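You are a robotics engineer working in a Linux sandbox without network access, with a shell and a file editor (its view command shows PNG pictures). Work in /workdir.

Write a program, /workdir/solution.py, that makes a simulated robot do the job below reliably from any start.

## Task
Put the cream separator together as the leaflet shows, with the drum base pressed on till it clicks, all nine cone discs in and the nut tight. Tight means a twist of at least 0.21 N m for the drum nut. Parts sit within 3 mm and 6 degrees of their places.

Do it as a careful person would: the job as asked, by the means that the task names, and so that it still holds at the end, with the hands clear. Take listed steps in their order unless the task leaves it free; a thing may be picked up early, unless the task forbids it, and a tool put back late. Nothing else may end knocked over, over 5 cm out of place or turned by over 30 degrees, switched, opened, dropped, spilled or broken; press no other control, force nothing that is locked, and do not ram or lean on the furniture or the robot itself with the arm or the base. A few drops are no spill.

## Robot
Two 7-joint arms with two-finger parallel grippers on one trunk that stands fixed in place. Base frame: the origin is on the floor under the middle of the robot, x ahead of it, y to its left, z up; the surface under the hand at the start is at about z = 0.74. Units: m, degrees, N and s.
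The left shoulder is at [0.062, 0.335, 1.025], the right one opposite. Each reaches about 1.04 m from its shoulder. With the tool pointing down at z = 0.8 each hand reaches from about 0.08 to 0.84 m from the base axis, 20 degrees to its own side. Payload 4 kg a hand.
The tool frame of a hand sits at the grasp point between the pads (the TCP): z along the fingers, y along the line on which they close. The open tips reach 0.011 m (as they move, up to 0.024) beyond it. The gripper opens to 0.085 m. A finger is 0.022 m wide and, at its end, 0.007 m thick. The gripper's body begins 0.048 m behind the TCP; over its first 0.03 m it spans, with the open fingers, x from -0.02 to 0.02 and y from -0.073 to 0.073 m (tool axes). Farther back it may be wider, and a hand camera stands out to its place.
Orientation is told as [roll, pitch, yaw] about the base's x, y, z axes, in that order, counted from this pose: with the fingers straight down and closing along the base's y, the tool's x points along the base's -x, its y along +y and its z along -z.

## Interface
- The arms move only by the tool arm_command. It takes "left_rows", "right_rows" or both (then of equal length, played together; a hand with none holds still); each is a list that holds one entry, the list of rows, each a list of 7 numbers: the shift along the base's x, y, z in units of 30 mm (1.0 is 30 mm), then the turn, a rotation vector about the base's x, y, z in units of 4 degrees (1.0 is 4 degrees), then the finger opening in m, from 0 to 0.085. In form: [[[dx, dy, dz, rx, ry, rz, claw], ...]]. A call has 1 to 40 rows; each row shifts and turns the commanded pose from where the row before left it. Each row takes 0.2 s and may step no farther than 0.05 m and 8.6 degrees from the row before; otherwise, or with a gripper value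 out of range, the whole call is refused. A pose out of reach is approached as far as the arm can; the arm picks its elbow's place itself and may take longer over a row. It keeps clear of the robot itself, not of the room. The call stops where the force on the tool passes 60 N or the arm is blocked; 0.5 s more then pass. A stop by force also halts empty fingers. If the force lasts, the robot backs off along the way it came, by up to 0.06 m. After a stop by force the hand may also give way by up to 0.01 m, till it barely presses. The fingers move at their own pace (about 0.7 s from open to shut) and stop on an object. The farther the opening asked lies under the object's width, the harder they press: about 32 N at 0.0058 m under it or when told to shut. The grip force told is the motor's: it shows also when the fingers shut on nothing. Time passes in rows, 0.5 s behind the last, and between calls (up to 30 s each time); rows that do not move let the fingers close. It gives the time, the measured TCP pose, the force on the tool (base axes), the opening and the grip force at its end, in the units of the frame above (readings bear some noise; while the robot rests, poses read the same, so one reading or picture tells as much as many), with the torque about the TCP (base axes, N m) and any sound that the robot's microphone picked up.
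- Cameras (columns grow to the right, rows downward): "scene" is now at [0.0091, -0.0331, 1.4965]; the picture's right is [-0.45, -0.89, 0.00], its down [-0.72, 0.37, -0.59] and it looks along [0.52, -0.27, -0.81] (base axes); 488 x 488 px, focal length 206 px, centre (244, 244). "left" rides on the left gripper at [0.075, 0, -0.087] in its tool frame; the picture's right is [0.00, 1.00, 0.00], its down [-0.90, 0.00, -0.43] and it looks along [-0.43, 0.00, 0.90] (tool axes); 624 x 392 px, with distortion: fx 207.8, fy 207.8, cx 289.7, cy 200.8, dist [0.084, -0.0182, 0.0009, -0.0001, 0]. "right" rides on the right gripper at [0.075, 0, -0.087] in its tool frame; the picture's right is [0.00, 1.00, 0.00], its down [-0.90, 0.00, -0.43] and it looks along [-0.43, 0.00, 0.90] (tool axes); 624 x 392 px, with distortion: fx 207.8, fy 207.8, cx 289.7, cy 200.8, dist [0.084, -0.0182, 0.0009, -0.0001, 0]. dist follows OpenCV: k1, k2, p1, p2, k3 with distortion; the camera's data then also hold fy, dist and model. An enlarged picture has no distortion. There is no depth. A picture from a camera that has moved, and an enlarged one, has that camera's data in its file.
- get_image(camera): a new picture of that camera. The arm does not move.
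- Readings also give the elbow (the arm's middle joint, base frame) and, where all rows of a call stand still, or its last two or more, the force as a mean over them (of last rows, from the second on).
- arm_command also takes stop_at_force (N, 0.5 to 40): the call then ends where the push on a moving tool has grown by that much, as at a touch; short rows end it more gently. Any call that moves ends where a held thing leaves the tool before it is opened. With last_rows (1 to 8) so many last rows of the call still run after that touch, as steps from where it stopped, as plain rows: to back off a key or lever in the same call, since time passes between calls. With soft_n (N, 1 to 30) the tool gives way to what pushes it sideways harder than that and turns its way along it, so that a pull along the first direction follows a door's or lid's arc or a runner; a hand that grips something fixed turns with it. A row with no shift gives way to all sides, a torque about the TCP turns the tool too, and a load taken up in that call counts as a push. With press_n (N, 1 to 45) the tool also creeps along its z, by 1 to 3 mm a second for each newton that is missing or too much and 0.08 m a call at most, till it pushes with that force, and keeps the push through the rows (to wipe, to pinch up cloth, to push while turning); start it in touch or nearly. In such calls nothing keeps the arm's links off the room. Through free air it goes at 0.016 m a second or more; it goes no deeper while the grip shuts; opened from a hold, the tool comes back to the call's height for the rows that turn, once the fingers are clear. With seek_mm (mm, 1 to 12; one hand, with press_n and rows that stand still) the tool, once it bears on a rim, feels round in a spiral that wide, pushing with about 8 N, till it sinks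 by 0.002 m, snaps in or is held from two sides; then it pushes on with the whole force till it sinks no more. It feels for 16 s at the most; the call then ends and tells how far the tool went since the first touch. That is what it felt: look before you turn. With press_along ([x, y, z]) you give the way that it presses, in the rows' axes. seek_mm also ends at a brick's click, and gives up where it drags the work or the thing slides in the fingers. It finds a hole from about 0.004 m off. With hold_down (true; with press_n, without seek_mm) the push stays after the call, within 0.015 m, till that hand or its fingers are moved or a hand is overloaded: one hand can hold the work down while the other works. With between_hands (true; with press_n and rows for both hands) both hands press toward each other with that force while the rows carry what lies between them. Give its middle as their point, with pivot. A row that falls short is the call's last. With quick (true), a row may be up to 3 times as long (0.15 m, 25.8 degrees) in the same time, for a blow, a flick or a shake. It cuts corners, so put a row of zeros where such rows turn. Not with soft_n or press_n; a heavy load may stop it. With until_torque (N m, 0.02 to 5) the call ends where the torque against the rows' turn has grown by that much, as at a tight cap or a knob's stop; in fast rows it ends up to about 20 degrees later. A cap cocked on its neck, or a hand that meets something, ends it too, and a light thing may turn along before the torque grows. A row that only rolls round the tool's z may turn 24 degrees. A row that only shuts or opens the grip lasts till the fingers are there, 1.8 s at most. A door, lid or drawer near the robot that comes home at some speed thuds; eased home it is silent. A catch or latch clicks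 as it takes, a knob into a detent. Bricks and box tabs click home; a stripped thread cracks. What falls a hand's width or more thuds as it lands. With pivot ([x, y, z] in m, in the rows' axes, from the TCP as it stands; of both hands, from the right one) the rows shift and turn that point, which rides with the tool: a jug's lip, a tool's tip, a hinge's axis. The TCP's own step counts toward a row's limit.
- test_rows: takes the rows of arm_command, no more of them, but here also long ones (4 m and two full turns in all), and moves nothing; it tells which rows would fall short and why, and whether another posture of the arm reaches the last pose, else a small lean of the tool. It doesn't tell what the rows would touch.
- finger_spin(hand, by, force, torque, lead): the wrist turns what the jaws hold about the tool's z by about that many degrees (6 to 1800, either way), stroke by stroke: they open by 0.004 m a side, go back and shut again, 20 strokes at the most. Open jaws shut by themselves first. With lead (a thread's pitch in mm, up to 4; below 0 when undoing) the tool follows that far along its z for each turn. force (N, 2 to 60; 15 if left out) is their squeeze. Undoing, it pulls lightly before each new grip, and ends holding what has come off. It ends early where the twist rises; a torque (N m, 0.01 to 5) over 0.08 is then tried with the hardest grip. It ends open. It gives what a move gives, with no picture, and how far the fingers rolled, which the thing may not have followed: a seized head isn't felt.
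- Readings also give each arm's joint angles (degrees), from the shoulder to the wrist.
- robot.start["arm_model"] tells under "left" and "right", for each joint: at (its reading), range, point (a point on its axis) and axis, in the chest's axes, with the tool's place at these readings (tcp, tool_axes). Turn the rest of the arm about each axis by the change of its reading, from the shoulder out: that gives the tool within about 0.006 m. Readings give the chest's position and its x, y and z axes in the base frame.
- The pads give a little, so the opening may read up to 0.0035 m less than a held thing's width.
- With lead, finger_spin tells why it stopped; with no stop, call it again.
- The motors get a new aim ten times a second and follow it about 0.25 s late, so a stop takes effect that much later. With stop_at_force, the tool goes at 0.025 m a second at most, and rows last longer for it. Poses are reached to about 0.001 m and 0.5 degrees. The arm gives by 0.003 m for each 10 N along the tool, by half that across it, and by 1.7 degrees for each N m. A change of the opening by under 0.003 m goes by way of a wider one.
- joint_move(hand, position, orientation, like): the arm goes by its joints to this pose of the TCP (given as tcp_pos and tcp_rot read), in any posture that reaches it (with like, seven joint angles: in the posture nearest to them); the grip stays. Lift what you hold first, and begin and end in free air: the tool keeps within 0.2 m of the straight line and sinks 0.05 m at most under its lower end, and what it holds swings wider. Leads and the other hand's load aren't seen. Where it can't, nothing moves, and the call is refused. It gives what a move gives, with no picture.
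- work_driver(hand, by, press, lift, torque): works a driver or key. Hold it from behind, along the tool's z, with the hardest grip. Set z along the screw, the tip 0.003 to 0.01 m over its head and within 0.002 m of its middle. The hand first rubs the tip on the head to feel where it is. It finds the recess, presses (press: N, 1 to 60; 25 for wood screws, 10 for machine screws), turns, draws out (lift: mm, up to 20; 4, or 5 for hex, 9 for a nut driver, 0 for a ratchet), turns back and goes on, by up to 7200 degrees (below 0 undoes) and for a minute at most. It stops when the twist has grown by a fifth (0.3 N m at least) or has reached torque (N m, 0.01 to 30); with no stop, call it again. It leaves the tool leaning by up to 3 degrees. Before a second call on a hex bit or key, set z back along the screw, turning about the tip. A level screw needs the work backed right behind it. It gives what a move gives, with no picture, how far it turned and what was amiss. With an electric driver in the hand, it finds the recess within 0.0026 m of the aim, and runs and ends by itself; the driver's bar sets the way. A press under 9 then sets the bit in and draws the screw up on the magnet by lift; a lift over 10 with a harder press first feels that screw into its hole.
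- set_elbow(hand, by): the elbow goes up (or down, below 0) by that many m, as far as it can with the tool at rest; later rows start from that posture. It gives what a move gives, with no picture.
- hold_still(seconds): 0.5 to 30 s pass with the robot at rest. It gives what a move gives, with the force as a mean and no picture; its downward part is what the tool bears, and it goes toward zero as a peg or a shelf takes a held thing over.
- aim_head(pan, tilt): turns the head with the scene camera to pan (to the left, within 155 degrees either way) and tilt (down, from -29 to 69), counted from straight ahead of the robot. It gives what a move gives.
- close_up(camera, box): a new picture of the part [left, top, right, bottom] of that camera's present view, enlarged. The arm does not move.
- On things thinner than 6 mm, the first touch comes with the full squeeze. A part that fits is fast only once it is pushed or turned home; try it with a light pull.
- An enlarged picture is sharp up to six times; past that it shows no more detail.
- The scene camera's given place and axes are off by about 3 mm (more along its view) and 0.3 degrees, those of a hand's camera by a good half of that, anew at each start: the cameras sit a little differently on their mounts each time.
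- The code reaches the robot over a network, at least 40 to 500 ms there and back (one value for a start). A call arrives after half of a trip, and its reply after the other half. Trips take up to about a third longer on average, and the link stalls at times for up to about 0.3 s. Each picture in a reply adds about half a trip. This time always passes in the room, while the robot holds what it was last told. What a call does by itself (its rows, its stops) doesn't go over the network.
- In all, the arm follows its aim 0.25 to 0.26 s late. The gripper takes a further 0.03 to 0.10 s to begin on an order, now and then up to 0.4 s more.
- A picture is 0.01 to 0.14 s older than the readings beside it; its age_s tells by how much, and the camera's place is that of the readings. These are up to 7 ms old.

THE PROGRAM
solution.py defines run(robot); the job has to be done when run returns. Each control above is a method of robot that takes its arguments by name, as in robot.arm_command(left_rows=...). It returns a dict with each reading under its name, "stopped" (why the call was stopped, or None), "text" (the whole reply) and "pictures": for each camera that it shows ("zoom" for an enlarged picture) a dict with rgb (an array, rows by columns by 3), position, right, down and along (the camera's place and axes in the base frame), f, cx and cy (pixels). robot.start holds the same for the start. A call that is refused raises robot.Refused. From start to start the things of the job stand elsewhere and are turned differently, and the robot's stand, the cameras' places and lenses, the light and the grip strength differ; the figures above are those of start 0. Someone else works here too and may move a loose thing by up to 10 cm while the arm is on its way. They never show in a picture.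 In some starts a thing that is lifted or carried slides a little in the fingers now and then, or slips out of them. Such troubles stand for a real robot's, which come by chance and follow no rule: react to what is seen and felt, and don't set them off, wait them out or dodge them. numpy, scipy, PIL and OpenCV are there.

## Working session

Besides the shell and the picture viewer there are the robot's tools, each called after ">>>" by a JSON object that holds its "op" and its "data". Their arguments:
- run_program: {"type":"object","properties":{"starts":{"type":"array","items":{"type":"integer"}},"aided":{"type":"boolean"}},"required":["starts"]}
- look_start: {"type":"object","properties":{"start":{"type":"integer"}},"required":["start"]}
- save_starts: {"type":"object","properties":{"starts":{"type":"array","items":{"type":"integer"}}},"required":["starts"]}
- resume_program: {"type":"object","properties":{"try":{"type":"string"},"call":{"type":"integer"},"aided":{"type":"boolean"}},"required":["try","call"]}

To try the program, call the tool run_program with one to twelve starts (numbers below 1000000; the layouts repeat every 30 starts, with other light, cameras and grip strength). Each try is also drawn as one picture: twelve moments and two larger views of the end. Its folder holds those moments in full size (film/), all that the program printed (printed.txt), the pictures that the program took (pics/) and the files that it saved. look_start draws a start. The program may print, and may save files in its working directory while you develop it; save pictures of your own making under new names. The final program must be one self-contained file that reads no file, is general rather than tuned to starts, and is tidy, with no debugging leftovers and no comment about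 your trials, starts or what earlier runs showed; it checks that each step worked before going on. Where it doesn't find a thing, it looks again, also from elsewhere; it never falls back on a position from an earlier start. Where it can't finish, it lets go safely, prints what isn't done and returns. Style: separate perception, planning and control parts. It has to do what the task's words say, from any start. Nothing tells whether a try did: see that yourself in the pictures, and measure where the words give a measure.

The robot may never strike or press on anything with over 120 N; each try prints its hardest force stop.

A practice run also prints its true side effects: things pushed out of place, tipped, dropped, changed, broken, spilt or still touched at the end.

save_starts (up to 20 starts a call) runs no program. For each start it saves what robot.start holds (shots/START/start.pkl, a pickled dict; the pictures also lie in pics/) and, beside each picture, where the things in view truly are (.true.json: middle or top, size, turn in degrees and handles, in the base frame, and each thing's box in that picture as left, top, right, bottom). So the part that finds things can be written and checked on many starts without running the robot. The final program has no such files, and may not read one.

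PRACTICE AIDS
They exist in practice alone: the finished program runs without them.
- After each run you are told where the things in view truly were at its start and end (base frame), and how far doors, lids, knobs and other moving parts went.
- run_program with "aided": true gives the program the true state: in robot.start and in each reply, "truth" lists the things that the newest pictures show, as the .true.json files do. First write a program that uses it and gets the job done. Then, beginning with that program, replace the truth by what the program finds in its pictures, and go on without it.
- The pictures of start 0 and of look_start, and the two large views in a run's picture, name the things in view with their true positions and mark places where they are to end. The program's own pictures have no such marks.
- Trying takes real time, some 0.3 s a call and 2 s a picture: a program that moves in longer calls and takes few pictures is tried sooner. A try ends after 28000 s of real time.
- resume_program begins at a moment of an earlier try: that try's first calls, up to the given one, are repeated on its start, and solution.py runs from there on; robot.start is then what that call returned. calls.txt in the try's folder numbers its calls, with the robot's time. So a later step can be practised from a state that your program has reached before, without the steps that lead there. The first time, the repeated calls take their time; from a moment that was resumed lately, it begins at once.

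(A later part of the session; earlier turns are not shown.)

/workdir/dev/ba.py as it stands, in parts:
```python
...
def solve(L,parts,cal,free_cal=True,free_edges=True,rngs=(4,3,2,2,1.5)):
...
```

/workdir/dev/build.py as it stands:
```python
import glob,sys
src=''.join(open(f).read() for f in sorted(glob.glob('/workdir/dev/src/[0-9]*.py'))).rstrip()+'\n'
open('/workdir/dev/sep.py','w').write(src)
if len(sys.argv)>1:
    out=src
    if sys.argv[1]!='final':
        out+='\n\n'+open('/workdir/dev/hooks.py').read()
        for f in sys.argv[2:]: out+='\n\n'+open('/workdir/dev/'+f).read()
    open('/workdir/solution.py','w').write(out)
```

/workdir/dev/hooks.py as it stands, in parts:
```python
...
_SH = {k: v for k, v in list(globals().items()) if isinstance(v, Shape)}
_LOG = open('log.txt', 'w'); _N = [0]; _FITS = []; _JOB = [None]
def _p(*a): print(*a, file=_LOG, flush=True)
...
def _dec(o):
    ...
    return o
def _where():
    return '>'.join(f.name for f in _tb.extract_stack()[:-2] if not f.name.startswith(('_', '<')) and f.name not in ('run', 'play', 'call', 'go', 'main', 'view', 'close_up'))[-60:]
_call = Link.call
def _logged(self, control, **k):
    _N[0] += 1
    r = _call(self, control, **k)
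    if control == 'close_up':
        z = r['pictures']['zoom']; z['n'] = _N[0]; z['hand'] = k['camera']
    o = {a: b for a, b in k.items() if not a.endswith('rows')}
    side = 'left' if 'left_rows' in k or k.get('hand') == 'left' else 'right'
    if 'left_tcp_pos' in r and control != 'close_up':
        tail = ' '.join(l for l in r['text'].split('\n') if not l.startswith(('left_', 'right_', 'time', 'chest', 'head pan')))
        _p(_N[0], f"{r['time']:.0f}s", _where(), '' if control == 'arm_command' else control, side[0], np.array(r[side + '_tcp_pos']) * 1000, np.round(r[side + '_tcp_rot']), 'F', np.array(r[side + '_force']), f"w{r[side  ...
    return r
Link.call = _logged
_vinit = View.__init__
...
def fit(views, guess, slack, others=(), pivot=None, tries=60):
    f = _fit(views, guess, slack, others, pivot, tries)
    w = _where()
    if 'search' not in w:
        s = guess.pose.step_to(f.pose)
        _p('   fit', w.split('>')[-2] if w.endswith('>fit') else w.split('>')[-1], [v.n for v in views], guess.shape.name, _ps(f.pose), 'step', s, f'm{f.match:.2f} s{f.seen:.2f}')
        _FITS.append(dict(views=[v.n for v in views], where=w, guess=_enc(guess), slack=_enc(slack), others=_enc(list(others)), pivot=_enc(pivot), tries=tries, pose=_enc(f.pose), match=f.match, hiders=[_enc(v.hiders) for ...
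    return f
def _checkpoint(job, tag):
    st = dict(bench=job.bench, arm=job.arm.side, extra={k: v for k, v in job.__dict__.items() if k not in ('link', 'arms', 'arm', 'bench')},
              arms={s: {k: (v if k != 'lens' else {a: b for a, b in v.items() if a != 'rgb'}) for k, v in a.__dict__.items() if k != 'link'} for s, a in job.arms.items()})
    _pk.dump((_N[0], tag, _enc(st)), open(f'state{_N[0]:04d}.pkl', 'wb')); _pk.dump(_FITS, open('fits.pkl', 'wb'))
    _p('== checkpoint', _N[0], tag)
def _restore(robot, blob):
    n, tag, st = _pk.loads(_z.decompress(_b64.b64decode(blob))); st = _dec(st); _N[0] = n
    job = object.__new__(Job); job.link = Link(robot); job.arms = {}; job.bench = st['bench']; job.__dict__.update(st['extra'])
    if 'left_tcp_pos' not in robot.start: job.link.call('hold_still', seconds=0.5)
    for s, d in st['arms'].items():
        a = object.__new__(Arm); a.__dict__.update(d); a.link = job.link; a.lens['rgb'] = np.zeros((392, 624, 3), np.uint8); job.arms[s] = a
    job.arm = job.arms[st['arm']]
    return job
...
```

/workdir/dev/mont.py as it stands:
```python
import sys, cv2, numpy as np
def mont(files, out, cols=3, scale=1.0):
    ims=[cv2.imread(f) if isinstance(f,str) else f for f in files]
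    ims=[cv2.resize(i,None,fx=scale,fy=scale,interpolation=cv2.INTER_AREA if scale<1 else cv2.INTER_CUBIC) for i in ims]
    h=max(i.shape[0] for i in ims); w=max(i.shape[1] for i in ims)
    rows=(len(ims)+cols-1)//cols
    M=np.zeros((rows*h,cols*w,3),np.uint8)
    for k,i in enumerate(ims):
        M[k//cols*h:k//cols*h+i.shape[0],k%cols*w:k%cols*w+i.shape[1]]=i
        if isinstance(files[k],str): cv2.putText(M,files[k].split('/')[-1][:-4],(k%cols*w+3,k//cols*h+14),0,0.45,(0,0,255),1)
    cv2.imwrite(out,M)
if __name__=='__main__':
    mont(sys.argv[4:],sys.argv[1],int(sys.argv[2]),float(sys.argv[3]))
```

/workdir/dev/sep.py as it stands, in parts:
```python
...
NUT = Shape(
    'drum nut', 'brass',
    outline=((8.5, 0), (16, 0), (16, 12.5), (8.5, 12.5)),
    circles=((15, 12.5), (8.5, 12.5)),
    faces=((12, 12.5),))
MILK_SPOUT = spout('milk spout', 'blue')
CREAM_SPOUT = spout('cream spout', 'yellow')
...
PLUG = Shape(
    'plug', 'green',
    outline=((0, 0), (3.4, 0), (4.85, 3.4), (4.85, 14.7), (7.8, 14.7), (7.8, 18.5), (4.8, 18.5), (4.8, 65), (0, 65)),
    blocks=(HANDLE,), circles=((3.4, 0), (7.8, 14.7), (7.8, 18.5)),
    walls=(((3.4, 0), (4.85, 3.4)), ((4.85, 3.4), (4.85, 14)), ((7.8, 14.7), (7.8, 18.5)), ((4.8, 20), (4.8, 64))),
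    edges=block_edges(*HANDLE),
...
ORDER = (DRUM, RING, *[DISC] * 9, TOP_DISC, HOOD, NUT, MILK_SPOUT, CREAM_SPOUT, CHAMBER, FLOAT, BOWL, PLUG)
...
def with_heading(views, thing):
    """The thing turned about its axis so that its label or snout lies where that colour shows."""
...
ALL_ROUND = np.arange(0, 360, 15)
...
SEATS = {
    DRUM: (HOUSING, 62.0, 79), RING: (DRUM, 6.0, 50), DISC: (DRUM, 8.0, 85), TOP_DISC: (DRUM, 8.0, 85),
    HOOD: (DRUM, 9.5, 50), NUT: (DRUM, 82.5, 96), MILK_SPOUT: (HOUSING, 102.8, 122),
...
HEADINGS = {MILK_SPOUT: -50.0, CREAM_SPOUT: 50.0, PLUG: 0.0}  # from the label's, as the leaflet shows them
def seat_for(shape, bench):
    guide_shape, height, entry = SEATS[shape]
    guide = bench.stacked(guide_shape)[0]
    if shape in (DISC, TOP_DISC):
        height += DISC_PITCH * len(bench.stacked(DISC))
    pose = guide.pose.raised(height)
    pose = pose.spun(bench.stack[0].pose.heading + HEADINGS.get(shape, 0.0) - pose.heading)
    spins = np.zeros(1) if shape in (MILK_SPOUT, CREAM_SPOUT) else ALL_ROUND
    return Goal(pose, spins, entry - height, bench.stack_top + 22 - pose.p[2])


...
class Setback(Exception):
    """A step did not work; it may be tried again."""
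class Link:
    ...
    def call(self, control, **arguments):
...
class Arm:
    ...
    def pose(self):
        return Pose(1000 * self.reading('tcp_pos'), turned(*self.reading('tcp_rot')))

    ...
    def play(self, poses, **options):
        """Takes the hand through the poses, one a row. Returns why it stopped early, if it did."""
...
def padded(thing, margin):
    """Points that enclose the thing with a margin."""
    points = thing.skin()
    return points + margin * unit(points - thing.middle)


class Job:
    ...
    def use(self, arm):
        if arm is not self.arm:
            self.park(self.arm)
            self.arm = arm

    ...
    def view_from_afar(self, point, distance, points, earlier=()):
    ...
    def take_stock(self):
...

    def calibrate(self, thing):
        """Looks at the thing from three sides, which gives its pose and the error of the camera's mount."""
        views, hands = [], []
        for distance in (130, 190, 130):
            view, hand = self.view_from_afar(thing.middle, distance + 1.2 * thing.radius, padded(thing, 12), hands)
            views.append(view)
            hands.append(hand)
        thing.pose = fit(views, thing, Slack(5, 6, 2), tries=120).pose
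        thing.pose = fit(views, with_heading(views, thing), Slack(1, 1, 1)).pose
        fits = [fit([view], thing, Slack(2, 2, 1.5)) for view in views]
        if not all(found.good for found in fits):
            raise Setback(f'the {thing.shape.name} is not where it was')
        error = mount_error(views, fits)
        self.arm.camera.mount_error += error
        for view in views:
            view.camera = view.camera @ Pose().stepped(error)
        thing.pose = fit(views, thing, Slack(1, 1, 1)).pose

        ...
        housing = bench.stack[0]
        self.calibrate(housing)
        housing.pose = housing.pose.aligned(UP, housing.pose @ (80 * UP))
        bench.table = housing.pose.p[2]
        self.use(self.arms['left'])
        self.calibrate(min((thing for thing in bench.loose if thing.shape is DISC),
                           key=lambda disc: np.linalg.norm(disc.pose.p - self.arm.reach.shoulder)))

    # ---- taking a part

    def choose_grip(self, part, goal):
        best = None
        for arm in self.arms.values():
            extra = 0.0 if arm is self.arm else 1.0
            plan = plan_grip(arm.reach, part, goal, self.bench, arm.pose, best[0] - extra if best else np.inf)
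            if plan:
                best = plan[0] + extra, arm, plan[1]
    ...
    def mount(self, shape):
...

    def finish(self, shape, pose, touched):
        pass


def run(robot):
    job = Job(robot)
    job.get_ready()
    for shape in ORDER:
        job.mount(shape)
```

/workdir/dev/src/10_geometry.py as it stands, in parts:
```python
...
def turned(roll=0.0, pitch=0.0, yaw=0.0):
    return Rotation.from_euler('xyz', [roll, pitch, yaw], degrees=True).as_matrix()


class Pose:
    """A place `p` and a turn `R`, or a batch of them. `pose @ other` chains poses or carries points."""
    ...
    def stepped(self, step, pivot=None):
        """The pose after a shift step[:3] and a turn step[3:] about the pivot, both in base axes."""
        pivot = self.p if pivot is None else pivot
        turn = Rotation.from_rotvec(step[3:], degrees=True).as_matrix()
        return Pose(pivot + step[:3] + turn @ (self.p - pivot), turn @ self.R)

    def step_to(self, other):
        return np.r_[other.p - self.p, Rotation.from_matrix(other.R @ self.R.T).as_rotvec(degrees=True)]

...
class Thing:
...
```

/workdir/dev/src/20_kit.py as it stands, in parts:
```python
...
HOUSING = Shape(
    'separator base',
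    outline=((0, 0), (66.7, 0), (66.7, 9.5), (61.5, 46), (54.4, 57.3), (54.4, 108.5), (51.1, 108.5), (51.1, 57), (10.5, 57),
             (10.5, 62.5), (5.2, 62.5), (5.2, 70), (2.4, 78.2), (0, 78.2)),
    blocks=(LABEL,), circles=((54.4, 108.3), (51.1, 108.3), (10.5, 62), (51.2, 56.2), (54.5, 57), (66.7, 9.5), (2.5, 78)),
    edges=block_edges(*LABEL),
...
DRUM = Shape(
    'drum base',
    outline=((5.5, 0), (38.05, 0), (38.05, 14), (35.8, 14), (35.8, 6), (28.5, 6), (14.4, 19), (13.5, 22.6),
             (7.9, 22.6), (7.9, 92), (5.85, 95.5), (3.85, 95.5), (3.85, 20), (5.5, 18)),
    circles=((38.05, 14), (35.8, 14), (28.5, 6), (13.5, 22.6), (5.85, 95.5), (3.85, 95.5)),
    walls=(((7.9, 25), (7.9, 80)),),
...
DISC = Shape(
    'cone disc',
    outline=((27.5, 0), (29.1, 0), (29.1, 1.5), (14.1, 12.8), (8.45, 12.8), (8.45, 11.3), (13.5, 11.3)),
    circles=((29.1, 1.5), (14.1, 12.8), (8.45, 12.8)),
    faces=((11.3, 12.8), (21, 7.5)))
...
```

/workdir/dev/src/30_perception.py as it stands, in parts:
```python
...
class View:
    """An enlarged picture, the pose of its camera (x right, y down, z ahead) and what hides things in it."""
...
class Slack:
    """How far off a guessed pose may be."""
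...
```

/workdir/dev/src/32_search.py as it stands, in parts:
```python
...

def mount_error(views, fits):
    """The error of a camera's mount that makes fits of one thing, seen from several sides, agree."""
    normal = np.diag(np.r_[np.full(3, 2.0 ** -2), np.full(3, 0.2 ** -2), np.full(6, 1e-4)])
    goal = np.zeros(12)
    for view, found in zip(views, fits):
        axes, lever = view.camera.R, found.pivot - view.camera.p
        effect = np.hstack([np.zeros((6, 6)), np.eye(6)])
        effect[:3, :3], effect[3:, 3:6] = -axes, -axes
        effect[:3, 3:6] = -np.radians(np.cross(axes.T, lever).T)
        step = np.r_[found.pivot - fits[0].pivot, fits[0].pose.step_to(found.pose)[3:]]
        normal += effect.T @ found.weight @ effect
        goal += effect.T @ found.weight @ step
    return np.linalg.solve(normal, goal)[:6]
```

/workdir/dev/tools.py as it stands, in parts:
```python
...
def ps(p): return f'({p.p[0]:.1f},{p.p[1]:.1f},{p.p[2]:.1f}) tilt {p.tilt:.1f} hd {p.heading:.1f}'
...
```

```bash
cd /workdir; ls runs/008_start0 | head -50; sed 's/joints allow a turn.*//' runs/008_start0/log.txt | cut -c1-260 | tail -50; head -30 runs/008_start0/calls.txt; tail -12 runs/008_start0/calls.txt
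```

```text
calls.txt
film
film.png
fits.pkl
log.txt
pics
printed.txt
solution.py
state0025.pkl
state0045.pkl
view0002.pkl
view0005.pkl
view0007.pkl
view0009.pkl
view0011.pkl
view0013.pkl
view0015.pkl
view0017.pkl
view0020.pkl
view0022.pkl
view0025.pkl
view0028.pkl
view0036.pkl
26 107s mount>take>use>park>travel  l [ 289.4  661.4 1148.9] [  0.   0. 130.] F [-0.3  0.1  0.6] w85.1 q [ 18  74  -4  94 110]   left 
27 112s mount>take>travel>travel  r [ 332.7 -173.7  911.3] [   0.    0. -135.] F [-0.7 -0.8 -0.4] w70.3 q [-46 121  17  48  -3]   right 
   fit check_from_above [28] drum base (326.7,-173.2,749.9 t0.1 h-0.0) step [-4.7  2.2 -2.8  0.1  0.2 -0. ] m0.98 s0.92
29 114s mount>take>glide  r [ 325.7 -173.7  893.3] [   0.    0. -135.] F [-0.5 -0.3 -0.4] w40.4 q [-44 123  19  44  -6]   right 
30 117s mount>take>feel  r [ 326.6 -174.   843.4] [   0.   -0. -135.] F [-0.3 -1.1  0.3] w40.0 q [-38 127  27  36 -14] {'stop_at_force': 5.0}  right 
31 119s mount>take>settle  r [ 326.9 -172.5  838.7] [  -0.    0. -135.] F [-0.1 -0.1  0. ] w40.0 q [-37 128  27  34 -14]   right 
32 120s mount>take>settle  r [ 327.  -173.9  837.4] [  -0.    0. -135.] F [ 0.   0.9 -0.2] w40.0 q [-37 128  28  34 -14]   right 
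33 121s mount>take>settle  r [ 326.2 -173.3  838.6] [   0.   -0. -135.] F [ 0.7 -0.1  0.1] w40.3 q [-37 128  28  35 -14]   right 
34 123s mount>take>set_fingers  r [ 326.2 -173.3  838.7] [   0.   -0. -135.] F [-0.1  0.3 -0.4] w15.8 q [-37 128  28  35 -14]   right 
35 127s mount>travel>travel  r [ 489.5 -280.6  959.6] [   0.   -0. -130.] F [ 0.  -0.6 -1.1] w15.8 q [-43  95  20  65  24]   right 
   fit check_load [36] drum base (490.3,-280.2,869.7 t0.4 h5.0) step [ 0.2 -0.2 -1.1  0.1  0.  -0. ] m0.96 s0.83
   fit check_load [36] separator base (489.3,-280.3,742.1 t0.0 h-174.9) step [ 0.1 -0.   0.3 -0.   0.  -0. ] m0.83 s0.33
37 129s mount>settle  r [ 488.2 -278.9  962.7] [   0.   -0. -130.] F [-0.1  0.4 -1.6] w15.8 q [-43  95  21  66  24]   right 
38 130s mount>settle  r [ 488.2 -280.1  962.1] [   0.   -0. -130.] F [ 1.4  0.3 -1.2] w15.8 q [-43  95  21  66  24]   right 
39 133s mount>feel  r [ 487.6 -280.6  915.5] [   0.   -1. -130.] F [ 0.2 -0.1 -2.5] w15.8 q [-40 100  24  58  22] {'stop_at_force': 4.0}  right 
40 134s mount>settle  r [ 489.5 -280.7  912.1] [   0.   -0. -130.] F [ 0.2 -0.3 -1.2] w15.8 q [-40 100  23  58  22]   right 
41 136s mount>settle  r [ 488.3 -279.5  912.1] [   0.   -1. -130.] F [ 0.3  0.8 -1. ] w15.8 q [-40 100  24  58  21]   right 
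42 137s mount>settle  r [ 488.3 -279.6  912.6] [   0.   -0. -130.] F [ 0.6  0.1 -1.7] w15.8 q [-40 100  24  58  21]   right 
43 138s mount>settle  r [ 489.4 -279.8  913.1] [   0.   -0. -130.] F [ 0.  -0.7 -1.9] w15.8 q [-40 100  24  58  21]   right 
44 139s mount>settle  r [ 487.6 -280.7  912.5] [   0.    0. -130.] F [-0.5  0.6 -2.1] w15.8 q [-40 101  24  57  21]   right 
45 142s mount>feel  r [ 488.7 -279.8  892.7] [   0.   -1. -130.] F [-0.5 -0.7 -0.5] w15.8 q [-39 101  25  55  20] {'stop_at_force': 4.0} stopped in row 10 (right hand): the force on the tool changed by as much as was asked; the commanded pose now lies on the r
touch True (0.0,-0.1,61.0 t0.2 h179.9)
== checkpoint 45 touch
46 145s mount>finish  r [ 488.5 -279.4  891.7] [   0.   -1. -130.] F [-1.4 -0.8  8.9] w15.8 q [-39 102  25  55  20] {'press_n': 10}  right 
press 10 (0.1,-0.4,60.0 t0.2 h179.9)
47 148s mount>finish  r [ 488.5 -279.3  891.4] [   0.   -1. -130.] F [-4.  -0.3 19.7] w15.8 q [-39 102  25  55  20] {'press_n': 20}  right 
press 20 (-0.0,-0.4,59.7 t0.2 h179.9)
48 151s mount>finish  r [ 489.7 -278.2  867.9] [   0.   -0. -130.] F [-1.8  2.5 16.5] w15.8 q [-37 103  27  51  18] {'press_n': 30}  right 
press 30 (-1.8,-1.6,36.2 t0.3 h-180.0)
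49 154s mount>finish  r [ 489.6 -278.2  848.7] [   0.   -0. -130.] F [-8.2  0.7 43.8] w15.8 q [-36 105  28  48  17] {'press_n': 45}  right 
press 45 (-1.7,-1.9,17.0 t0.3 h179.9)
50 156s mount>let_go>set_fingers  r [ 489.7 -278.3  848.9] [   0.   -0. -130.] F [-0.2  0.5  0. ] w25.3 q [-36 105  28  48  17]   right 
51 158s mount>glide  r [ 488.2 -280.3  878.1] [   0.   -1. -130.] F [-0.3 -0.1 -0.3] w25.3 q [-37 103  26  53  20]   right 
Traceback (most recent call last):
  File "solution.py", line 1458, in run
    job.mount(DRUM)
    ~~~~~~~~~^^^^^^
  File "solution.py", line 1436, in _mount_logged
    _mount(self, shape)
    ~~~~~~^^^^^^^^^^^^^
  File "solution.py", line 1343, in mount
    arm.glide(arm.pose.shifted((max(bench.stack_top, placed.skin()[:, 2].max()) + 45 - arm.pose.p[2]) * UP))
    ~~~~~~~~~^^^^^^^^^^^^^^^^^^^^^^^^^^^^^^^^^^^^^^^^^^^^^^^^^^^^^^^^^^^^^^^^^^^^^^^^^^^^^^^^^^^^^^^^^^^^^^^
  File "solution.py", line 1071, in glide
    self.go(self.leg(self.pose, goal, stride=stride))
    ~~~~~~~^^^^^^^^^^^^^^^^^^^^^^^^^^^^^^^^^^^^^^^^^^
  File "solution.py", line 1068, in go
    raise Setback(f'the {self.side} arm did not get there: {stopped or "out of reach"}')
<run_path>.Setback: the right arm did not get there: out of reach

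1 4.3 s arm_command
2 4.6 s close_up
3 9.5 s arm_command
4 13.9 s arm_command
5 14.3 s close_up
6 17.8 s arm_command
7 18.1 s close_up
8 21.7 s arm_command
9 22.1 s close_up
10 23.9 s aim_head
11 24.2 s close_up
12 52.5 s arm_command
13 52.9 s close_up
14 59.7 s arm_command
15 60.1 s close_up
16 64.8 s arm_command
17 65.1 s close_up
18 75.1 s arm_command
19 80.7 s arm_command
20 81.0 s close_up
21 88.0 s arm_command
22 88.3 s close_up
23 97.4 s arm_command
24 99.8 s arm_command
25 100.2 s close_up
26 107.1 s arm_command
27 112.2 s arm_command
28 112.6 s close_up
29 114.3 s arm_command
30 117.3 s arm_command
40 134.4 s arm_command
41 135.6 s arm_command
42 136.8 s arm_command
43 138.1 s arm_command
44 139.3 s arm_command
45 142.4 s arm_command
46 145.2 s arm_command
47 148.1 s arm_command
48 150.9 s arm_command
49 153.8 s arm_command
50 156.3 s arm_command
51 158.2 s arm_command
```

```bash
cd /workdir; grep -E '^(45|46|48|50|51) ' runs/008_start0/log.txt | cut -c100-700; ls runs/008_start0/pics | head -30; cat runs/008_start0/printed.txt | tail -5
```

```text
1  25  55  20] {'stop_at_force': 4.0} stopped in row 10 (right hand): the force on the tool changed by as much as was asked; the commanded pose now lies on the row's line, as far along as the tool got right joints allow a turn about the tool's z of: [280.0, -190.0] stopped in row 10 (right hand): the force on the tool changed by as much as was asked; the commanded pose now lies on the row's line, as far along as the tool got
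102  25  55  20] {'press_n': 10}  right joints allow a turn about the tool's z of: [280.0, -190.0] heard: snap
103  27  51  18] {'press_n': 30}  right joints allow a turn about the tool's z of: [280.0, -190.0]
25.3 q [-36 105  28  48  17]   right joints allow a turn about the tool's z of: [280.0, -190.0]
03  26  53  20]   right joints allow a turn about the tool's z of: [280.0, -190.0]
000_left.json
000_left.png
000_right.json
000_right.png
000_scene.json
000_scene.png
002_zoom.json
002_zoom.png
006_zoom.json
006_zoom.png
009_zoom.json
009_zoom.png
011_zoom.json
011_zoom.png
014_zoom.json
014_zoom.png
017_zoom.json
017_zoom.png
020_zoom.json
020_zoom.png
022_zoom.json
022_zoom.png
028_zoom.json
028_zoom.png
031_zoom.json
031_zoom.png
035_zoom.json
035_zoom.png
039_zoom.json
039_zoom.png
    ~~~~~~~^^^^^^^^^^^^^^^^^^^^^^^^^^^^^^^^^^^^^^^^^^
  File "solution.py", line 1068, in go
    raise Setback(f'the {self.side} arm did not get there: {stopped or "out of reach"}')
<run_path>.Setback: the right arm did not get there: out of reach
```

```bash
cd /workdir; python3 - <<'E'
import json
for s in range(20):
    T=json.load(open(f'shots/{s}/pics/000_scene.true.json'))['things']
    if s==0: print(T[0]); print([t for t in T if 'disc' in str(t.get('name'))][:2])
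    o=[]
    for t in T:
        n=t.get('name'); c=t.get('middle') or t.get('top') or t.get('centre')
        if 'base' in n or 'ring' in n: o.append((n[:6],c[2]))
    d=[ (t.get('middle') or t.get('top') or t.get('centre'))[2] for t in T if 'disc' in t['name'] and 'top' not in t['name']]
    print(s,o,min(d) if d else None,max(d) if d else None)
E
```

```text
{'name': 'separator base', 'centre': [0.488, -0.28, 0.794], 'size': [0.134, 0.136, 0.109], 'yaw': -85.0, 'tilt': 0, 'foot_top_z': [0.74, 0.849], 'box': [231, 221, 261, 258]}
[{'name': 'cone disc', 'centre': [0.449, 0.125, 0.771], 'size': [0.058, 0.058, 0.013], 'yaw': -90.0, 'tilt': 0, 'foot_top_z': [0.765, 0.778], 'box': [148, 282, 164, 297]}, {'name': 'cone disc', 'centre': [0.449, 0.037, 0.771], 'size': [0.058, 0.058, 0.013], 'yaw': -90.0, 'tilt': 0, 'foot_top_z': [0.765, 0.778], 'box': [171, 273, 186, 287]}]
0 [('separa', 0.794), ('sealin', 0.759)] 0.771 0.771
1 [('separa', 0.794), ('sealin', 0.759)] 0.771 0.771
2 [('separa', 0.794), ('sealin', 0.759)] 0.771 0.771
3 [('separa', 0.794), ('sealin', 0.759)] 0.771 0.771
4 [('separa', 0.794), ('sealin', 0.759)] 0.771 0.771
5 [('separa', 0.794), ('sealin', 0.759)] 0.771 0.771
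6 [('separa', 0.794), ('sealin', 0.759)] 0.771 0.771
7 [('separa', 0.794), ('sealin', 0.759)] 0.771 0.771
8 [('separa', 0.794), ('sealin', 0.759)] 0.771 0.771
9 [('separa', 0.794), ('sealin', 0.759)] 0.771 0.771
10 [('separa', 0.794), ('sealin', 0.759)] 0.771 0.771
11 [('separa', 0.794), ('sealin', 0.759)] 0.771 0.771
12 [('separa', 0.794), ('sealin', 0.759)] 0.771 0.771
13 [('separa', 0.794), ('sealin', 0.759)] 0.771 0.771
14 [('separa', 0.794), ('sealin', 0.759)] 0.771 0.771
15 [('separa', 0.794), ('sealin', 0.759)] 0.771 0.771
16 [('separa', 0.794), ('sealin', 0.759)] 0.771 0.771
17 [('separa', 0.794), ('sealin', 0.759)] 0.771 0.771
18 [('separa', 0.794), ('sealin', 0.759)] 0.771 0.771
19 [('separa', 0.794), ('sealin', 0.759)] 0.771 0.771
```

```bash
cd /workdir; python3 - <<'E'
import re
p='dev/src/32_search.py'; s=open(p).read()
i=s.index('def mount_error(')
s=s[:i]+'''def calibrate(views, thing, camera):
    """Corrects the camera's mount, its views and the thing's place till all views agree about the thing.

    The thing stands upright at a known height. Returns whether every view shows it.
    """
    doubt = np.array([2, 2, 2, 0.2, 0.2, 0.2, 100, 100, 0.2, 0.05, 0.05, 100])
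    for slack in (Slack(3, 4, 1.5), Slack(1, 1, 0.7), Slack(0.5, 0.5, 0.4)):
        fits = [fit([view], thing, slack, tries=80) for view in views]
        normal = np.diag(doubt ** -2.0)
        goal = normal @ np.r_[-camera.mount_error, np.zeros(6)]
        for view, found in zip(views, fits):
            if not found.good:
                return False
            axes, lever = view.camera.R, found.pivot - view.camera.p
            effect = np.hstack([np.zeros((6, 6)), np.eye(6)])
            effect[:3, :3], effect[3:, 3:6] = -axes, -axes
            effect[:3, 3:6] = -np.radians(np.cross(axes.T, lever).T)
            normal += effect.T @ found.weight @ effect
            goal += effect.T @ found.weight @ np.r_[found.pivot - thing.middle, thing.pose.step_to(found.pose)[3:]]
        error, step = np.linalg.solve(normal, goal).reshape(2, 6)
        camera.mount_error += error
        thing.pose = thing.pose.stepped(step, thing.middle)
        for view in views:
            view.camera = view.camera @ Pose().stepped(error)
    return True
'''
open(p,'w').write(s)
E
cat > dev/t.py <<'E'
from tools import *
exec(open('/workdir/dev/hooks.py').read().split('def _where')[0].replace("_LOG = open('log.txt', 'w');",""))
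def lv(run,n,cam=None):
    pic,c=pickle.load(open(f'/workdir/runs/{run}/view{n:04d}.pkl','rb')); return View(pic,cam or _dec(c))
def lc(run,n): return _dec(pickle.load(open(f'/workdir/runs/{run}/view{n:04d}.pkl','rb'))[1])
def lf(run): return pickle.load(open(f'/workdir/runs/{run}/fits.pkl','rb'))
E
cp dev/t.py dev/dbg.py
cat > dev/t.py <<'E'
from dbg import *
np.set_printoptions(precision=2)
r='008_start0'
for ns,th in (([13,15,17],Thing(HOUSING,Pose((491,-282,740),turned(yaw=-175)))),([20,22,25],Thing(DISC,Pose((451,126,765.2))))):
    cam=lc(r,ns[0]); V=[lv(r,n,cam) for n in ns]
    th.pose=fit(V,th,Slack(5,0.1,0.05),tries=120).pose
    print(ps(th.pose),[ (v.camera.R[:,2].round(2),v.camera.p.round()) for v in V])
    print(calibrate(V,th,cam),cam.mount_error,ps(th.pose))
    for v in V: f=fit([v],th,Slack(2,3,2)); print('  ',ps(f.pose),round(f.match,2))
    if th.shape is HOUSING:
        for n,t in ((28,Thing(DRUM,Pose((326.7,-173.2,749)))),(36,Thing(DRUM,Pose((490.3,-280.2,869.7)))),(36,th)):
            f=fit([lv(r,n,cam)],t,Slack(2,3,2)); print('  *',ps(f.pose),round(f.match,2))
E
cd dev; python3 t.py
```

```text
Traceback (most recent call last):
  File "/workdir/dev/t.py", line 1, in <module>
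    from dbg import *
  File "/workdir/dev/dbg.py", line 2, in <module>
    exec(open('/workdir/dev/hooks.py').read().split('def _where')[0].replace("_LOG = open('log.txt', 'w');",""))
    ~~~~^^^^^^^^^^^^^^^^^^^^^^^^^^^^^^^^^^^^^^^^^^^^^^^^^^^^^^^^^^^^^^^^^^^^^^^^^^^^^^^^^^^^^^^^^^^^^^^^^^^^^^^^
  File "<string>", line 5
    _N = [0]; _FITS = []; _JOB = [None]
IndentationError: unexpected indent
```

```bash
cd /workdir/dev; sed -i "s/open('log.txt', 'w');\",\"\")/open('log.txt', 'w'); \",\"\")/" dbg.py; python3 t.py
```

```text
(489.5,-282.5,740.0) tilt 0.0 hd -175.1 [(array([ 0.  , -0.43, -0.9 ]), array([ 493., -224., 1026.])), (array([-0.46,  0.46, -0.76]), array([ 592., -381., 1060.])), (array([ 0.46,  0.46, -0.76]), array([ 414., -359., 1006.]))]
True [-0.39  1.89  1.35  0.1  -0.26  0.22] (489.4,-280.1,740.4) tilt 0.1 hd -174.9
   (489.1,-280.0,740.3) tilt 0.0 hd -174.8 0.91
   (489.5,-280.5,741.2) tilt 0.0 hd -174.9 0.95
   (489.8,-280.1,740.2) tilt 0.4 hd -174.9 0.92
  * (326.9,-172.9,748.4) tilt 0.1 hd 0.0 0.98
  * (490.5,-280.1,868.2) tilt 0.4 hd -0.0 0.9
  * (489.4,-280.1,742.0) tilt 0.2 hd -174.9 0.57
(449.4,126.0,765.1) tilt 0.0 hd -0.0 [(array([-0.3,  0.3, -0.9]), array([479.,  99., 928.])), (array([ 0.  , -0.65, -0.76]), array([450., 234., 966.])), (array([ 0.63,  0.17, -0.76]), array([375., 105., 914.]))]
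True [-1.11 -0.65  1.31 -0.23  0.24  0.04] (449.4,125.5,765.2) tilt 0.0 hd 43.7
   (449.4,125.5,765.1) tilt 0.1 hd 43.7 0.96
   (449.4,125.5,765.1) tilt 0.2 hd 43.7 1.0
   (449.4,125.5,765.2) tilt 0.1 hd 43.7 0.98
```

```bash
cd /workdir; python3 - <<'E'
p='dev/src/60_job.py'; s=open(p).read()
a=s.index('    def calibrate(self, thing):'); b=s.index('    # ---- taking a part')
s=s[:a]+'''    def calibrate(self, thing, level):
        """Looks from three sides at a thing that stands at a known level, which gives its place and the camera's."""
        views, hands = [], []
        for distance in (130, 190, 130):
            view, hand = self.view_from_afar(thing.middle, distance + 1.2 * thing.radius, padded(thing, 12), hands)
            views.append(view)
            hands.append(hand)
        thing.pose = Pose((*thing.pose.p[:2], level))
        thing.pose = fit(views, thing, Slack(5, 0.01, 0.01), tries=120).pose
        thing.pose = with_heading(views, thing).pose
        if not calibrate(views, thing, self.arm.camera):
            raise Setback(f'the {thing.shape.name} is not where it was')
        thing.pose = Pose((*thing.pose.p[:2], level), turned(yaw=thing.pose.heading))

    def get_ready(self):
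        bench = self.bench
        self.take_stock()
        self.calibrate(bench.stack[0], bench.table)
        self.use(self.arms['left'])
        self.calibrate(min((thing for thing in bench.loose if thing.shape is DISC),
                           key=lambda disc: np.linalg.norm(disc.pose.p - self.arm.reach.shoulder)), bench.table + 25.2)

'''+s[b:]
s=s.replace('''    def finish(self, shape, pose, touched):
        pass
''','''    def finish(self, shape, pose, touched):
        arm = self.arm
        if shape is DRUM:
            arm.play([arm.pose] * 8, press_n=14)
        if shape is NUT:
            for _ in range(3):
                reply = self.link.call('finger_spin', hand=arm.side, by=720, force=15, torque=0.3, lead=1.5)
                if reply['stopped']:
                    break
''')
open(p,'w').write(s)
p='dev/src/40_planning.py'; s=open(p).read()
s=s.replace("DRUM: (HOUSING, 62.0, 79)","DRUM: (HOUSING, 60.5, 79)")
s=s.replace("spins = np.zeros(1) if shape in (MILK_SPOUT, CREAM_SPOUT) else ALL_ROUND","spins = np.array([0, 180] if shape is PLUG else [0]) if shape in HEADINGS else ALL_ROUND")
open(p,'w').write(s)
p='dev/hooks.py'; s=open(p).read()
a=s.index('def _logged'); b=s.index('Link.call = _logged')
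s=s[:a]+'''_CMD = {}
def _logged(self, control, **k):
    _N[0] += 1
    before = self.readings
    r = _call(self, control, **k)
    if control == 'close_up':
        z = r['pictures']['zoom']; z['n'] = _N[0]; z['hand'] = k['camera']
    o = {a: b for a, b in k.items() if not a.endswith('rows') and a != 'hand'}
    side = 'left' if 'left_rows' in k or k.get('hand') == 'left' else 'right'
    if 'left_tcp_pos' in r and control != 'close_up':
        pos = np.array(r[side + '_tcp_pos']) * 1000
        if control == 'arm_command':
            _CMD[side] = _CMD.get(side, np.array(before[side + '_tcp_pos']) * 1000) + 30 * np.array(k[side + '_rows'][0])[:, :3].sum(0)
        off = pos - _CMD.get(side, pos)
        if r['stopped'] or 'press_n' in k or control != 'arm_command': _CMD[side] = pos
        tail = ' '.join(l for l in r['text'].split('\\n') if not l.startswith(('left_', 'right_', 'time', 'chest', 'head pan', 'left joints allow', 'right joints allow')))
        tail = tail.replace("the commanded pose now lies on the row's line, as far along as the tool got", '').replace('the force on the tool changed by as much as was asked', 'TOUCH')
        _p(_N[0], f"{r['time']:.0f}s", _where()[-28:], '' if control == 'arm_command' else control, side[0], pos, np.round(r[side + '_tcp_rot']).astype(int), 'off', off, 'F', np.array(r[side + '_force']), f"w{r[side + '_gripper_width'] * 1000:.1f}", 'q', np.round(r[side + '_joint angles'][2:]).astype(int), o or '', tail[:400])
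    return r
'''+s[b:]
open(p,'w').write(s)
E
cat > dev/x2.py <<'E'
def run(robot):
    try:
        if _STATE: job = _restore(robot, _STATE)
        else:
            job = Job(robot)
            job.get_ready()
        for a in job.arms.values(): _p(a.side, np.round(a.camera.mount_error, 2).tolist())
        for shape in ORDER[len(job.bench.stack) - 1:_UPTO]:
            job.mount(shape)
        _checkpoint(job, 'end')
    except Exception:
        _p(_tb.format_exc()); print(_tb.format_exc()[-300:]); _pk.dump(_FITS, open('fits.pkl', 'wb'))
E
cat > dev/build.py <<'E'
import glob,sys,zlib,base64
src=''.join(open(f).read() for f in sorted(glob.glob('/workdir/dev/src/[0-9]*.py'))).rstrip()+'\n'
open('/workdir/dev/sep.py','w').write(src)
if len(sys.argv)>1:
    out=src
    if sys.argv[1]!='final':
        out+='\n\n'+open('/workdir/dev/hooks.py').read()+'_UPTO = None\n'
        for f in sys.argv[2:]:
            if f.endswith('.pkl'): out+='_STATE = %r\n'%base64.b64encode(zlib.compress(open(f,'rb').read()))
            elif f.isdigit(): out+='_UPTO = %s\n'%f
            else: out+='\n\n'+open('/workdir/dev/'+f).read()
    open('/workdir/solution.py','w').write(out)
E
python3 dev/build.py dev x2.py 5
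```

```text
(no output)
```

>>> {"op": "run_program", "data": {"starts": [0]}}

```text
start 0: the program ran to its end; ended at 298 s after 130 calls; force stops 0; side effects: none; picture: runs/009_start0/film.png
truly, at the start (base frame, m): separator base middle [0.488, -0.28, 0.794], turned -85.0 degrees; sealing ring middle [0.364, 0.125, 0.759], turned -90.0 degrees; cone disc middle [0.449, 0.125, 0.771], turned -90.0 degrees; cone disc middle [0.449, 0.037, 0.771], turned -90.0 degrees; cone disc middle [0.449, -0.051, 0.771], turned -90.0 degrees; cone disc middle [0.535, 0.125, 0.771], turned -90.0 degrees; cone disc middle [0.535, 0.037, 0.771], turned -90.0 degrees; cone disc middle [0.535, -0.051, 0.771], turned -90.0 degrees; cone disc middle [0.62, 0.125, 0.771], turned -90.0 degrees; cone disc middle [0.62, 0.037, 0.771], turned -90.0 degrees; cone disc middle [0.62, -0.051, 0.771], turned -90.0 degrees; top disc middle [0.62, -0.139, 0.779], turned -90.0 degrees; drum hood middle [0.332, -0.049, 0.785], turned 63.0 degrees; milk spout middle [0.398, -0.47, 0.764], turned -5.0 degrees; cream spout middle [0.382, -0.66, 0.764], turned -5.0 degrees; float chamber middle [0.668, -0.692, 0.765], turned 74.0 degrees
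truly, at the end (base frame, m): separator base middle [0.488, -0.28, 0.794], turned -85.0 degrees; sealing ring middle [0.489, -0.28, 0.812], turned -84.0 degrees; cone disc middle [0.449, 0.125, 0.771], turned -90.0 degrees; cone disc middle [0.449, 0.037, 0.771], turned -90.0 degrees; cone disc middle [0.489, -0.28, 0.82], turned -85.0 degrees; cone disc middle [0.535, 0.125, 0.771], turned -90.0 degrees; cone disc middle [0.535, 0.037, 0.771], turned -90.0 degrees; cone disc middle [0.489, -0.279, 0.824], turned -86.0 degrees; cone disc middle [0.62, 0.125, 0.771], turned -90.0 degrees; cone disc middle [0.62, 0.037, 0.771], turned -90.0 degrees; cone disc middle [0.489, -0.279, 0.828], turned -80.0 degrees; top disc middle [0.62, -0.139, 0.779], turned -90.0 degrees; drum hood middle [0.332, -0.049, 0.785], turned 63.0 degrees; milk spout middle [0.398, -0.47, 0.764], turned -5.0 degrees; cream spout middle [0.382, -0.66, 0.764], turned -5.0 degrees; float chamber middle [0.668, -0.692, 0.765], turned 74.0 degrees
```

```bash
cd /workdir; sed -n '/checkpoint.*drum base/,$p' runs/009_start0/log.txt | cut -c1-230 | head -75; grep '##' runs/009_start0/log.txt
```

```text
== checkpoint 25 drum base
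26 109s mount>take>use>park>travel  l [ 289.2  660.9 1148.6] [  0   0 130] off [-1.2  1.6 -1.2] F [ 0.6  0.3 -1.2] w85.1 q [ 18  74  -4  94 109]  
27 114s mount>take>travel>travel  r [ 332.9 -173.2  911.5] [   0    0 -135] off [ 2.  -0.7 -0.6] F [-0.3 -0.1  0.1] w70.6 q [-44 120  16  48  -2]  
   fit check_from_above [28] drum base (327.2,-173.1,748.2 t0.1 h-0.0) step [-4.2  1.5 -4.4  0.1  0.1 -0. ] m0.99 s0.92
29 116s mount>take>glide  r [ 326.2 -173.6  891.2] [   0    0 -135] off [ 1.1 -1.2 -1.1] F [0.4 0.5 0.9] w40.3 q [-43 123  18  44  -5]  
30 119s mount>take>feel  r [ 327.  -172.8  840.8] [   0    0 -135] off [ 0.9 -1.  -1. ] F [-0.3  0.4  0.1] w40.3 q [-36 127  26  35 -13] {'stop_at_force': 5.0} 
31 120s mount>take>settle  r [ 327.2 -172.4  837.2] [   0    0 -135] off [ 1.  -0.4 -0.6] F [ 0.  -0.3 -0.6] w40.3 q [-36 128  27  34 -14]  
32 122s mount>take>settle  r [ 327.  -173.4  836.4] [   0    0 -135] off [ 0.8 -0.7 -0.9] F [-0.2  0.1 -0.1] w40.3 q [-36 128  27  34 -14]  
33 123s mount>take>set_fingers  r [ 327.3 -173.4  836.6] [   0    0 -135] off [ 1.1 -0.7 -0.7] F [-0.1  1.   0.4] w15.6 q [-36 128  27  34 -14]  
34 128s mount>travel>travel  r [ 491.5 -279.6  959.6] [   0    0 -130] off [ 3.1 -0.  -0. ] F [-0.3  0.5 -1.7] w15.6 q [-42  95  20  65  25]  
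   fit check_load [35] drum base (492.5,-279.6,870.2 t0.8 h5.3) step [ 0.5 -0.3 -1.   0.7 -0.1  0. ] m0.95 s0.83
   fit check_load [35] separator base (489.6,-279.7,740.2 t0.0 h-174.8) step [ 0.2  0.3  0.2 -0.  -0.   0. ] m0.84 s0.33
36 130s mount>settle  r [ 488.6 -278.7  959.2] [   0   -1 -130] off [ 2.4  0.2 -0.7] F [-0.6  0.6 -2. ] w15.6 q [-42  95  20  66  24]  
37 132s mount>feel  r [ 487.8 -279.1  911. ] [   0   -1 -130] off [ 1.   0.1 -1.2] F [ 0.9 -0.8 -1.9] w15.6 q [-39 100  23  58  22] {'stop_at_force': 4.0} 
38 134s mount>settle  r [ 490.  -278.9  909.8] [   1   -1 -130] off [ 1.8  0.2 -1.8] F [ 0.4  0.7 -1.7] w15.6 q [-38 100  24  58  21]  
39 135s mount>settle  r [ 489.5 -278.7  910.9] [   0   -1 -130] off [ 2.1  0.4 -1.3] F [-0.4  0.1 -1.7] w15.6 q [-39  99  24  59  22]  
40 136s mount>settle  r [ 488.9 -279.8  910.4] [   1   -1 -130] off [ 1.8 -0.4 -1.4] F [ 0.2 -0.9 -1.4] w15.6 q [-39 100  23  58  22]  
41 138s mount>settle  r [ 489.3 -278.9  909.8] [   0   -1 -130] off [ 1.9 -0.3 -2. ] F [ 0.  -0.3 -1.4] w15.6 q [-39 100  23  58  22]  
42 139s mount>settle  r [ 489.3 -278.8  910.3] [   0   -1 -130] off [ 2.  -0.2 -2.1] F [ 0.5  0.5 -1.1] w15.6 q [-39  99  23  58  21]  
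43 142s mount>feel  r [ 489.3 -278.1  889.5] [   0   -1 -130] off [2.1 0.7 1.4] F [ 2.5  1.1 -2.4] w15.6 q [-38 101  25  55  20] {'stop_at_force': 4.0} heard: snap stopped in row 10 (right hand): TOUCH; 
44 144s mount>finish  r [ 489.3 -278.1  889.5] [   1   -1 -130] off [0. 0. 0.] F [-1.6  0.5 11.5] w15.6 q [-37 102  25  55  20] {'press_n': 14} 
45 146s mount>let_go>set_fingers  r [ 489.2 -278.1  889.4] [   1   -1 -130] off [-0.1  0.  -0.1] F [0.7 0.1 0.2] w24.4 q [-37 102  25  55  20]  
46 148s mount>glide  r [ 488.8 -280.   933.9] [   1   -1 -130] off [-0.5 -1.9 -6.8] F [-0.5 -0.6 -1.1] w24.4 q [-39  98  22  61  23]  
47 150s mount>set_fingers  r [ 488.7 -280.   933.5] [   1   -1 -130] off [-0.6 -1.9 -7.2] F [-0.9  0.1 -0.6] w85.5 q [-39  98  22  61  23]  
   fit mount [48] drum base (489.2,-279.7,800.7 t0.0 h5.3) step [-0.6 -0.3  0.6  0.2  0.1  0. ] m0.96 s0.92
## placed drum base (0.2,-0.2,60.7 t0.0 h-179.9) right
== checkpoint 48 sealing ring
49 155s mount>take>travel>travel  r [366.4 125.5 838.8] [  1   0 180] off [-0.3 -1.1 -7.1] F [ 0.1 -0.7  0.2] w82.8 q [-20  79  18  59 -69]  
   fit check_from_above [50] sealing ring (363.4,124.5,753.1 t0.3 h0.0) step [-2.7  0.1 -1.7  1.1 -0.5  0. ] m0.94 s0.81
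51 157s mount>take>glide  r [363.  124.1 823.1] [  0   0 180] off [-0.6 -1.5 -6. ] F [-0.4  1.1  0.2] w82.8 q [-20  82  18  54 -70]  
52 160s mount>take>feel  r [362.4 124.3 769.7] [   0    0 -180] off [-1.6 -1.7 -7.2] F [-0.3 -0.3 -0.2] w82.8 q [-19  84  21  48 -72] {'stop_at_force': 5.0} 
53 162s mount>take>settle  r [363.7 124.2 767.2] [  0   0 180] off [-1.2 -2.  -7. ] F [-0.9 -0.3  0.6] w82.8 q [-19  84  21  48 -72]  
54 163s mount>take>set_fingers  r [363.7 124.3 767.6] [   0    0 -180] off [-1.2 -1.9 -6.6] F [-0.4 -0.1  0.1] w70.1 q [-19  84  21  48 -72]  
55 170s mount>travel>travel  r [ 488.9 -278.9  932.3] [   0    0 -175] off [-1.8 -1.  -7. ] F [-0.3  0.7  0.2] w70.1 q [-25  98  13  59 -13]  
   fit check_load [56] sealing ring (488.1,-279.8,919.4 t3.7 h5.4) step [-0.4 -0.9  1.6 -3.3 -0.1  0. ] m0.91 s0.78
   fit check_load [56] drum base (489.4,-280.1,800.6 t0.0 h5.3) step [ 0.2 -0.3 -0.1 -0.   0.  -0. ] m0.89 s0.78
57 172s mount>settle  r [ 489.8 -280.8  931.3] [  -4    1 -175] off [-1.9 -2.1 -6.8] F [-0.4  0.1  0.2] w70.1 q [-26  99   9  57  -9]  
58 173s mount>settle  r [ 490.2 -279.4  931.1] [  -3    0 -175] off [-1.7 -1.9 -6.9] F [-0.2  0.3  0.7] w70.1 q [-26  99  10  57 -10]  
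59 176s mount>feel  r [ 491.3 -279.2  865.5] [  -3    0 -175] off [-0.3 -1.4 -8. ] F [-0.4 -0.2 -0.6] w70.1 q [-23 104  12  47 -12] {'stop_at_force': 4.0} 
60 178s mount>settle  r [ 489.9 -280.1  865.5] [  -3    0 -175] off [-0.4 -1.8 -8.1] F [ 1.  -0.7  0.1] w70.1 q [-23 104  12  46 -12]  
61 179s mount>settle  r [ 490.2 -279.   865.3] [  -4    1 -175] off [-0.2 -1.1 -8.4] F [ 1.  -0.1 -0.5] w70.1 q [-24 104  12  46 -11]  
62 180s mount>settle  r [ 490.  -279.9  866.5] [  -3    0 -174] off [-0.1 -1.3 -7.5] F [-0.4  0.7 -0.5] w70.1 q [-24 104  12  47 -11]  
63 181s mount>settle  r [ 489.9 -280.2  865.2] [  -3    0 -175] off [-0.2 -1.9 -8. ] F [ 0.4 -0.1 -0.5] w70.1 q [-23 104  12  46 -12]  
64 183s mount>settle  r [ 490.1 -279.4  865.9] [  -4    1 -175] off [-0.  -1.6 -7.7] F [-0.8  0.6 -0.3] w70.1 q [-24 104  12  46 -11]  
65 184s mount>feel  r [ 490.2 -279.6  854.4] [  -3    0 -175] off [ 0.2 -1.5 -8.9] F [-0.5 -0.7 -0.1] w70.1 q [-23 105  13  45 -12] {'stop_at_force': 4.0} 
66 186s mount>let_go>set_fingers  r [ 490.2 -279.7  854.7] [  -3    0 -175] off [ 0.2 -1.6 -8.6] F [-0.1  0.2  0.1] w73.9 q [-23 105  13  45 -12]  
67 188s mount>glide  r [ 489.6 -280.3  942.2] [  -3    0 -175] off [-0.4 -2.2 -7.6] F [ 0.2 -0.2 -0.5] w73.9 q [-27  98   9  59 -10]  
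68 189s mount>set_fingers  r [ 489.7 -280.5  943. ] [  -3    0 -175] off [-0.3 -2.4 -6.8] F [-0.2  0.3  1.1] w85.1 q [-27  98   9  59 -10]  
   fit mount [69] sealing ring (489.0,-279.8,805.8 t6.6 h5.2) step [-0.2 -0.1 -0.9  0.7 -6.6  0. ] m0.91 s0.64
## placed sealing ring (0.4,-0.1,65.8 t6.6 h-180.0) right
== checkpoint 69 cone disc
70 193s mount>take>travel>travel  r [451.6 -51.2 844.4] [   0    0 -180] off [-0.1 -2.1 -8.5] F [ 0.   0.1 -0.3] w72.4 q [-21  96  17  49 -50]  
   fit check_from_above [71] cone disc (448.6,-51.2,761.2 t0.1 h-0.0) step [-2.9  0.2  1.1 -0.2  0.5 -0. ] m0.96 s1.00
72 195s mount>take>glide  r [448.9 -51.2 831.9] [   0    0 -180] off [ 0.3 -2.2 -8.8] F [ 0.1 -1.4  0.2] w72.4 q [-20  97  18  47 -51]  
73 198s mount>take>feel  r [448.8 -50.5 782.2] [  0   0 180] off [ 0.5 -1.5 -7.8] F [ 0.7 -0.3 -0.3] w72.4 q [-18  99  19  40 -52] {'stop_at_force': 5.0} 
74 200s mount>take>settle  r [448.7 -51.4 778.1] [   0    0 -180] off [ 0.6 -1.7 -6.9] F [ 0.  -0.1  0. ] w72.4 q [-18  99  20  40 -52]  
75 202s mount>take>set_fingers  r [448.7 -51.2 778.3] [   0    0 -180] off [ 0.6 -1.5 -6.7] F [-0.2 -0.1  0.1] w58.3 q [-18  99  19  40 -52]  
76 207s mount>travel>travel  r [ 490.1 -279.6  932.5] [   0    0 -175] off [ 1.5 -1.4 -9.5] F [ 0.7  0.6 -0.6] w58.3 q [-24  98  12  59 -13]  
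   fit check_load [77] cone disc (489.7,-280.0,915.9 t1.8 h5.2) step [-0.2 -0.3  0.5 -1.4  0.   0. ] m0.81 s1.00
   fit check_load [77] drum base (489.4,-280.1,800.7 t0.0 h5.3) step [ 0.2 -0.3 -0.   0.   0.   0. ] m0.93 s0.60
78 209s mount>settle  r [ 488.7 -280.1  935.5] [  -2    0 -175] off [ 0.7 -1.7 -8.8] F [-0.1  0.4  0.2] w58.3 q [-25  99  10  58 -11]  
79 211s mount>feel  r [ 489.6 -279.6  906.3] [  -2    0 -174] off [ 0.8 -1.5 -7.8] F [-0.4  0.   0. ] w58.3 q [-24 101  12  54 -12] {'stop_at_force': 4.0} 
80 212s mount>settle  r [ 488.6 -279.5  904.8] [  -2    0 -174] off [-0.  -1.2 -7.3] F [ 0.4 -0.7 -0.1] w58.3 q [-24 101  12  54 -12]  
81 214s mount>settle  r [ 490.1 -280.   904.1] [  -1    0 -174] off [ 0.6 -1.4 -7.6] F [-0.6  0.2  0.3] w58.3 q [-24 101  12  53 -12]  
82 215s mount>settle  r [ 489.7 -279.8  904.3] [  -2    0 -175] off [ 0.8 -1.4 -7.6] F [-0.7 -1.3  0.3] w58.3 q [-24 101  12  54 -12]  
83 220s mount>feel  r [ 488.4 -280.5  851.8] [  -2    0 -174] off [-0.3 -2.  -7.1] F [0.5 0.5 0.2] w58.3 q [-22 105  14  45 -14] {'stop_at_force': 4.0} 
84 221s mount>let_go>set_fingers  r [ 488.4 -280.5  851.9] [  -2    0 -174] off [-0.3 -2.  -7. ] F [-0.8  0.2  0.2] w67.8 q [-22 105  14  45 -14]  
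85 224s mount>glide  r [ 488.9 -280.8  940.7] [  -2    0 -174] off [ 0.2 -2.3 -7.5] F [0.4 0.2 0.8] w67.8 q [-24  98  10  60 -10]  
86 225s mount>set_fingers  r [ 488.8 -280.8  940.4] [  -2    0 -174] off [ 0.1 -2.3 -7.8] F [ 0.4 -0.4 -0.1] w85.2 q [-24  98  10  60 -10]  
   fit mount [87] cone disc (488.6,-280.4,811.0 t0.4 h5.2) step [-0.6 -0.7  2.3 -0.1 -0.3  0. ] m0.98 s0.81
## placed cone disc (0.8,0.4,71.0 t0.4 h-180.0) right
== checkpoint 87 cone disc
88 229s mount>take>travel>travel  r [537.4 -50.  846.5] [ -1   0 180] off [ 0.3 -1.2 -8.6] F [ 1.3 -0.9  0.3] w72.0 q [-19  79  15  58 -41]  
   fit check_from_above [89] cone disc (533.8,-51.0,761.2 t0.1 h0.0) step [-3.4 -0.2 -0.  -0.8  0.   0. ] m0.97 s1.00
90 231s mount>take>glide  r [534.1 -50.7 833.2] [  0   0 180] off [ 0.6 -0.9 -7.6] F [-0.6 -0.7  0.2] w72.0 q [-18  81  16  55 -42]  
## placed drum base (0.2,-0.2,60.7 t0.0 h-179.9) right
## placed sealing ring (0.4,-0.1,65.8 t6.6 h-180.0) right
## placed cone disc (0.8,0.4,71.0 t0.4 h-180.0) right
## placed cone disc (1.5,0.2,74.2 t0.2 h180.0) right
## placed cone disc (1.2,-0.3,78.1 t0.1 h180.0) right
```

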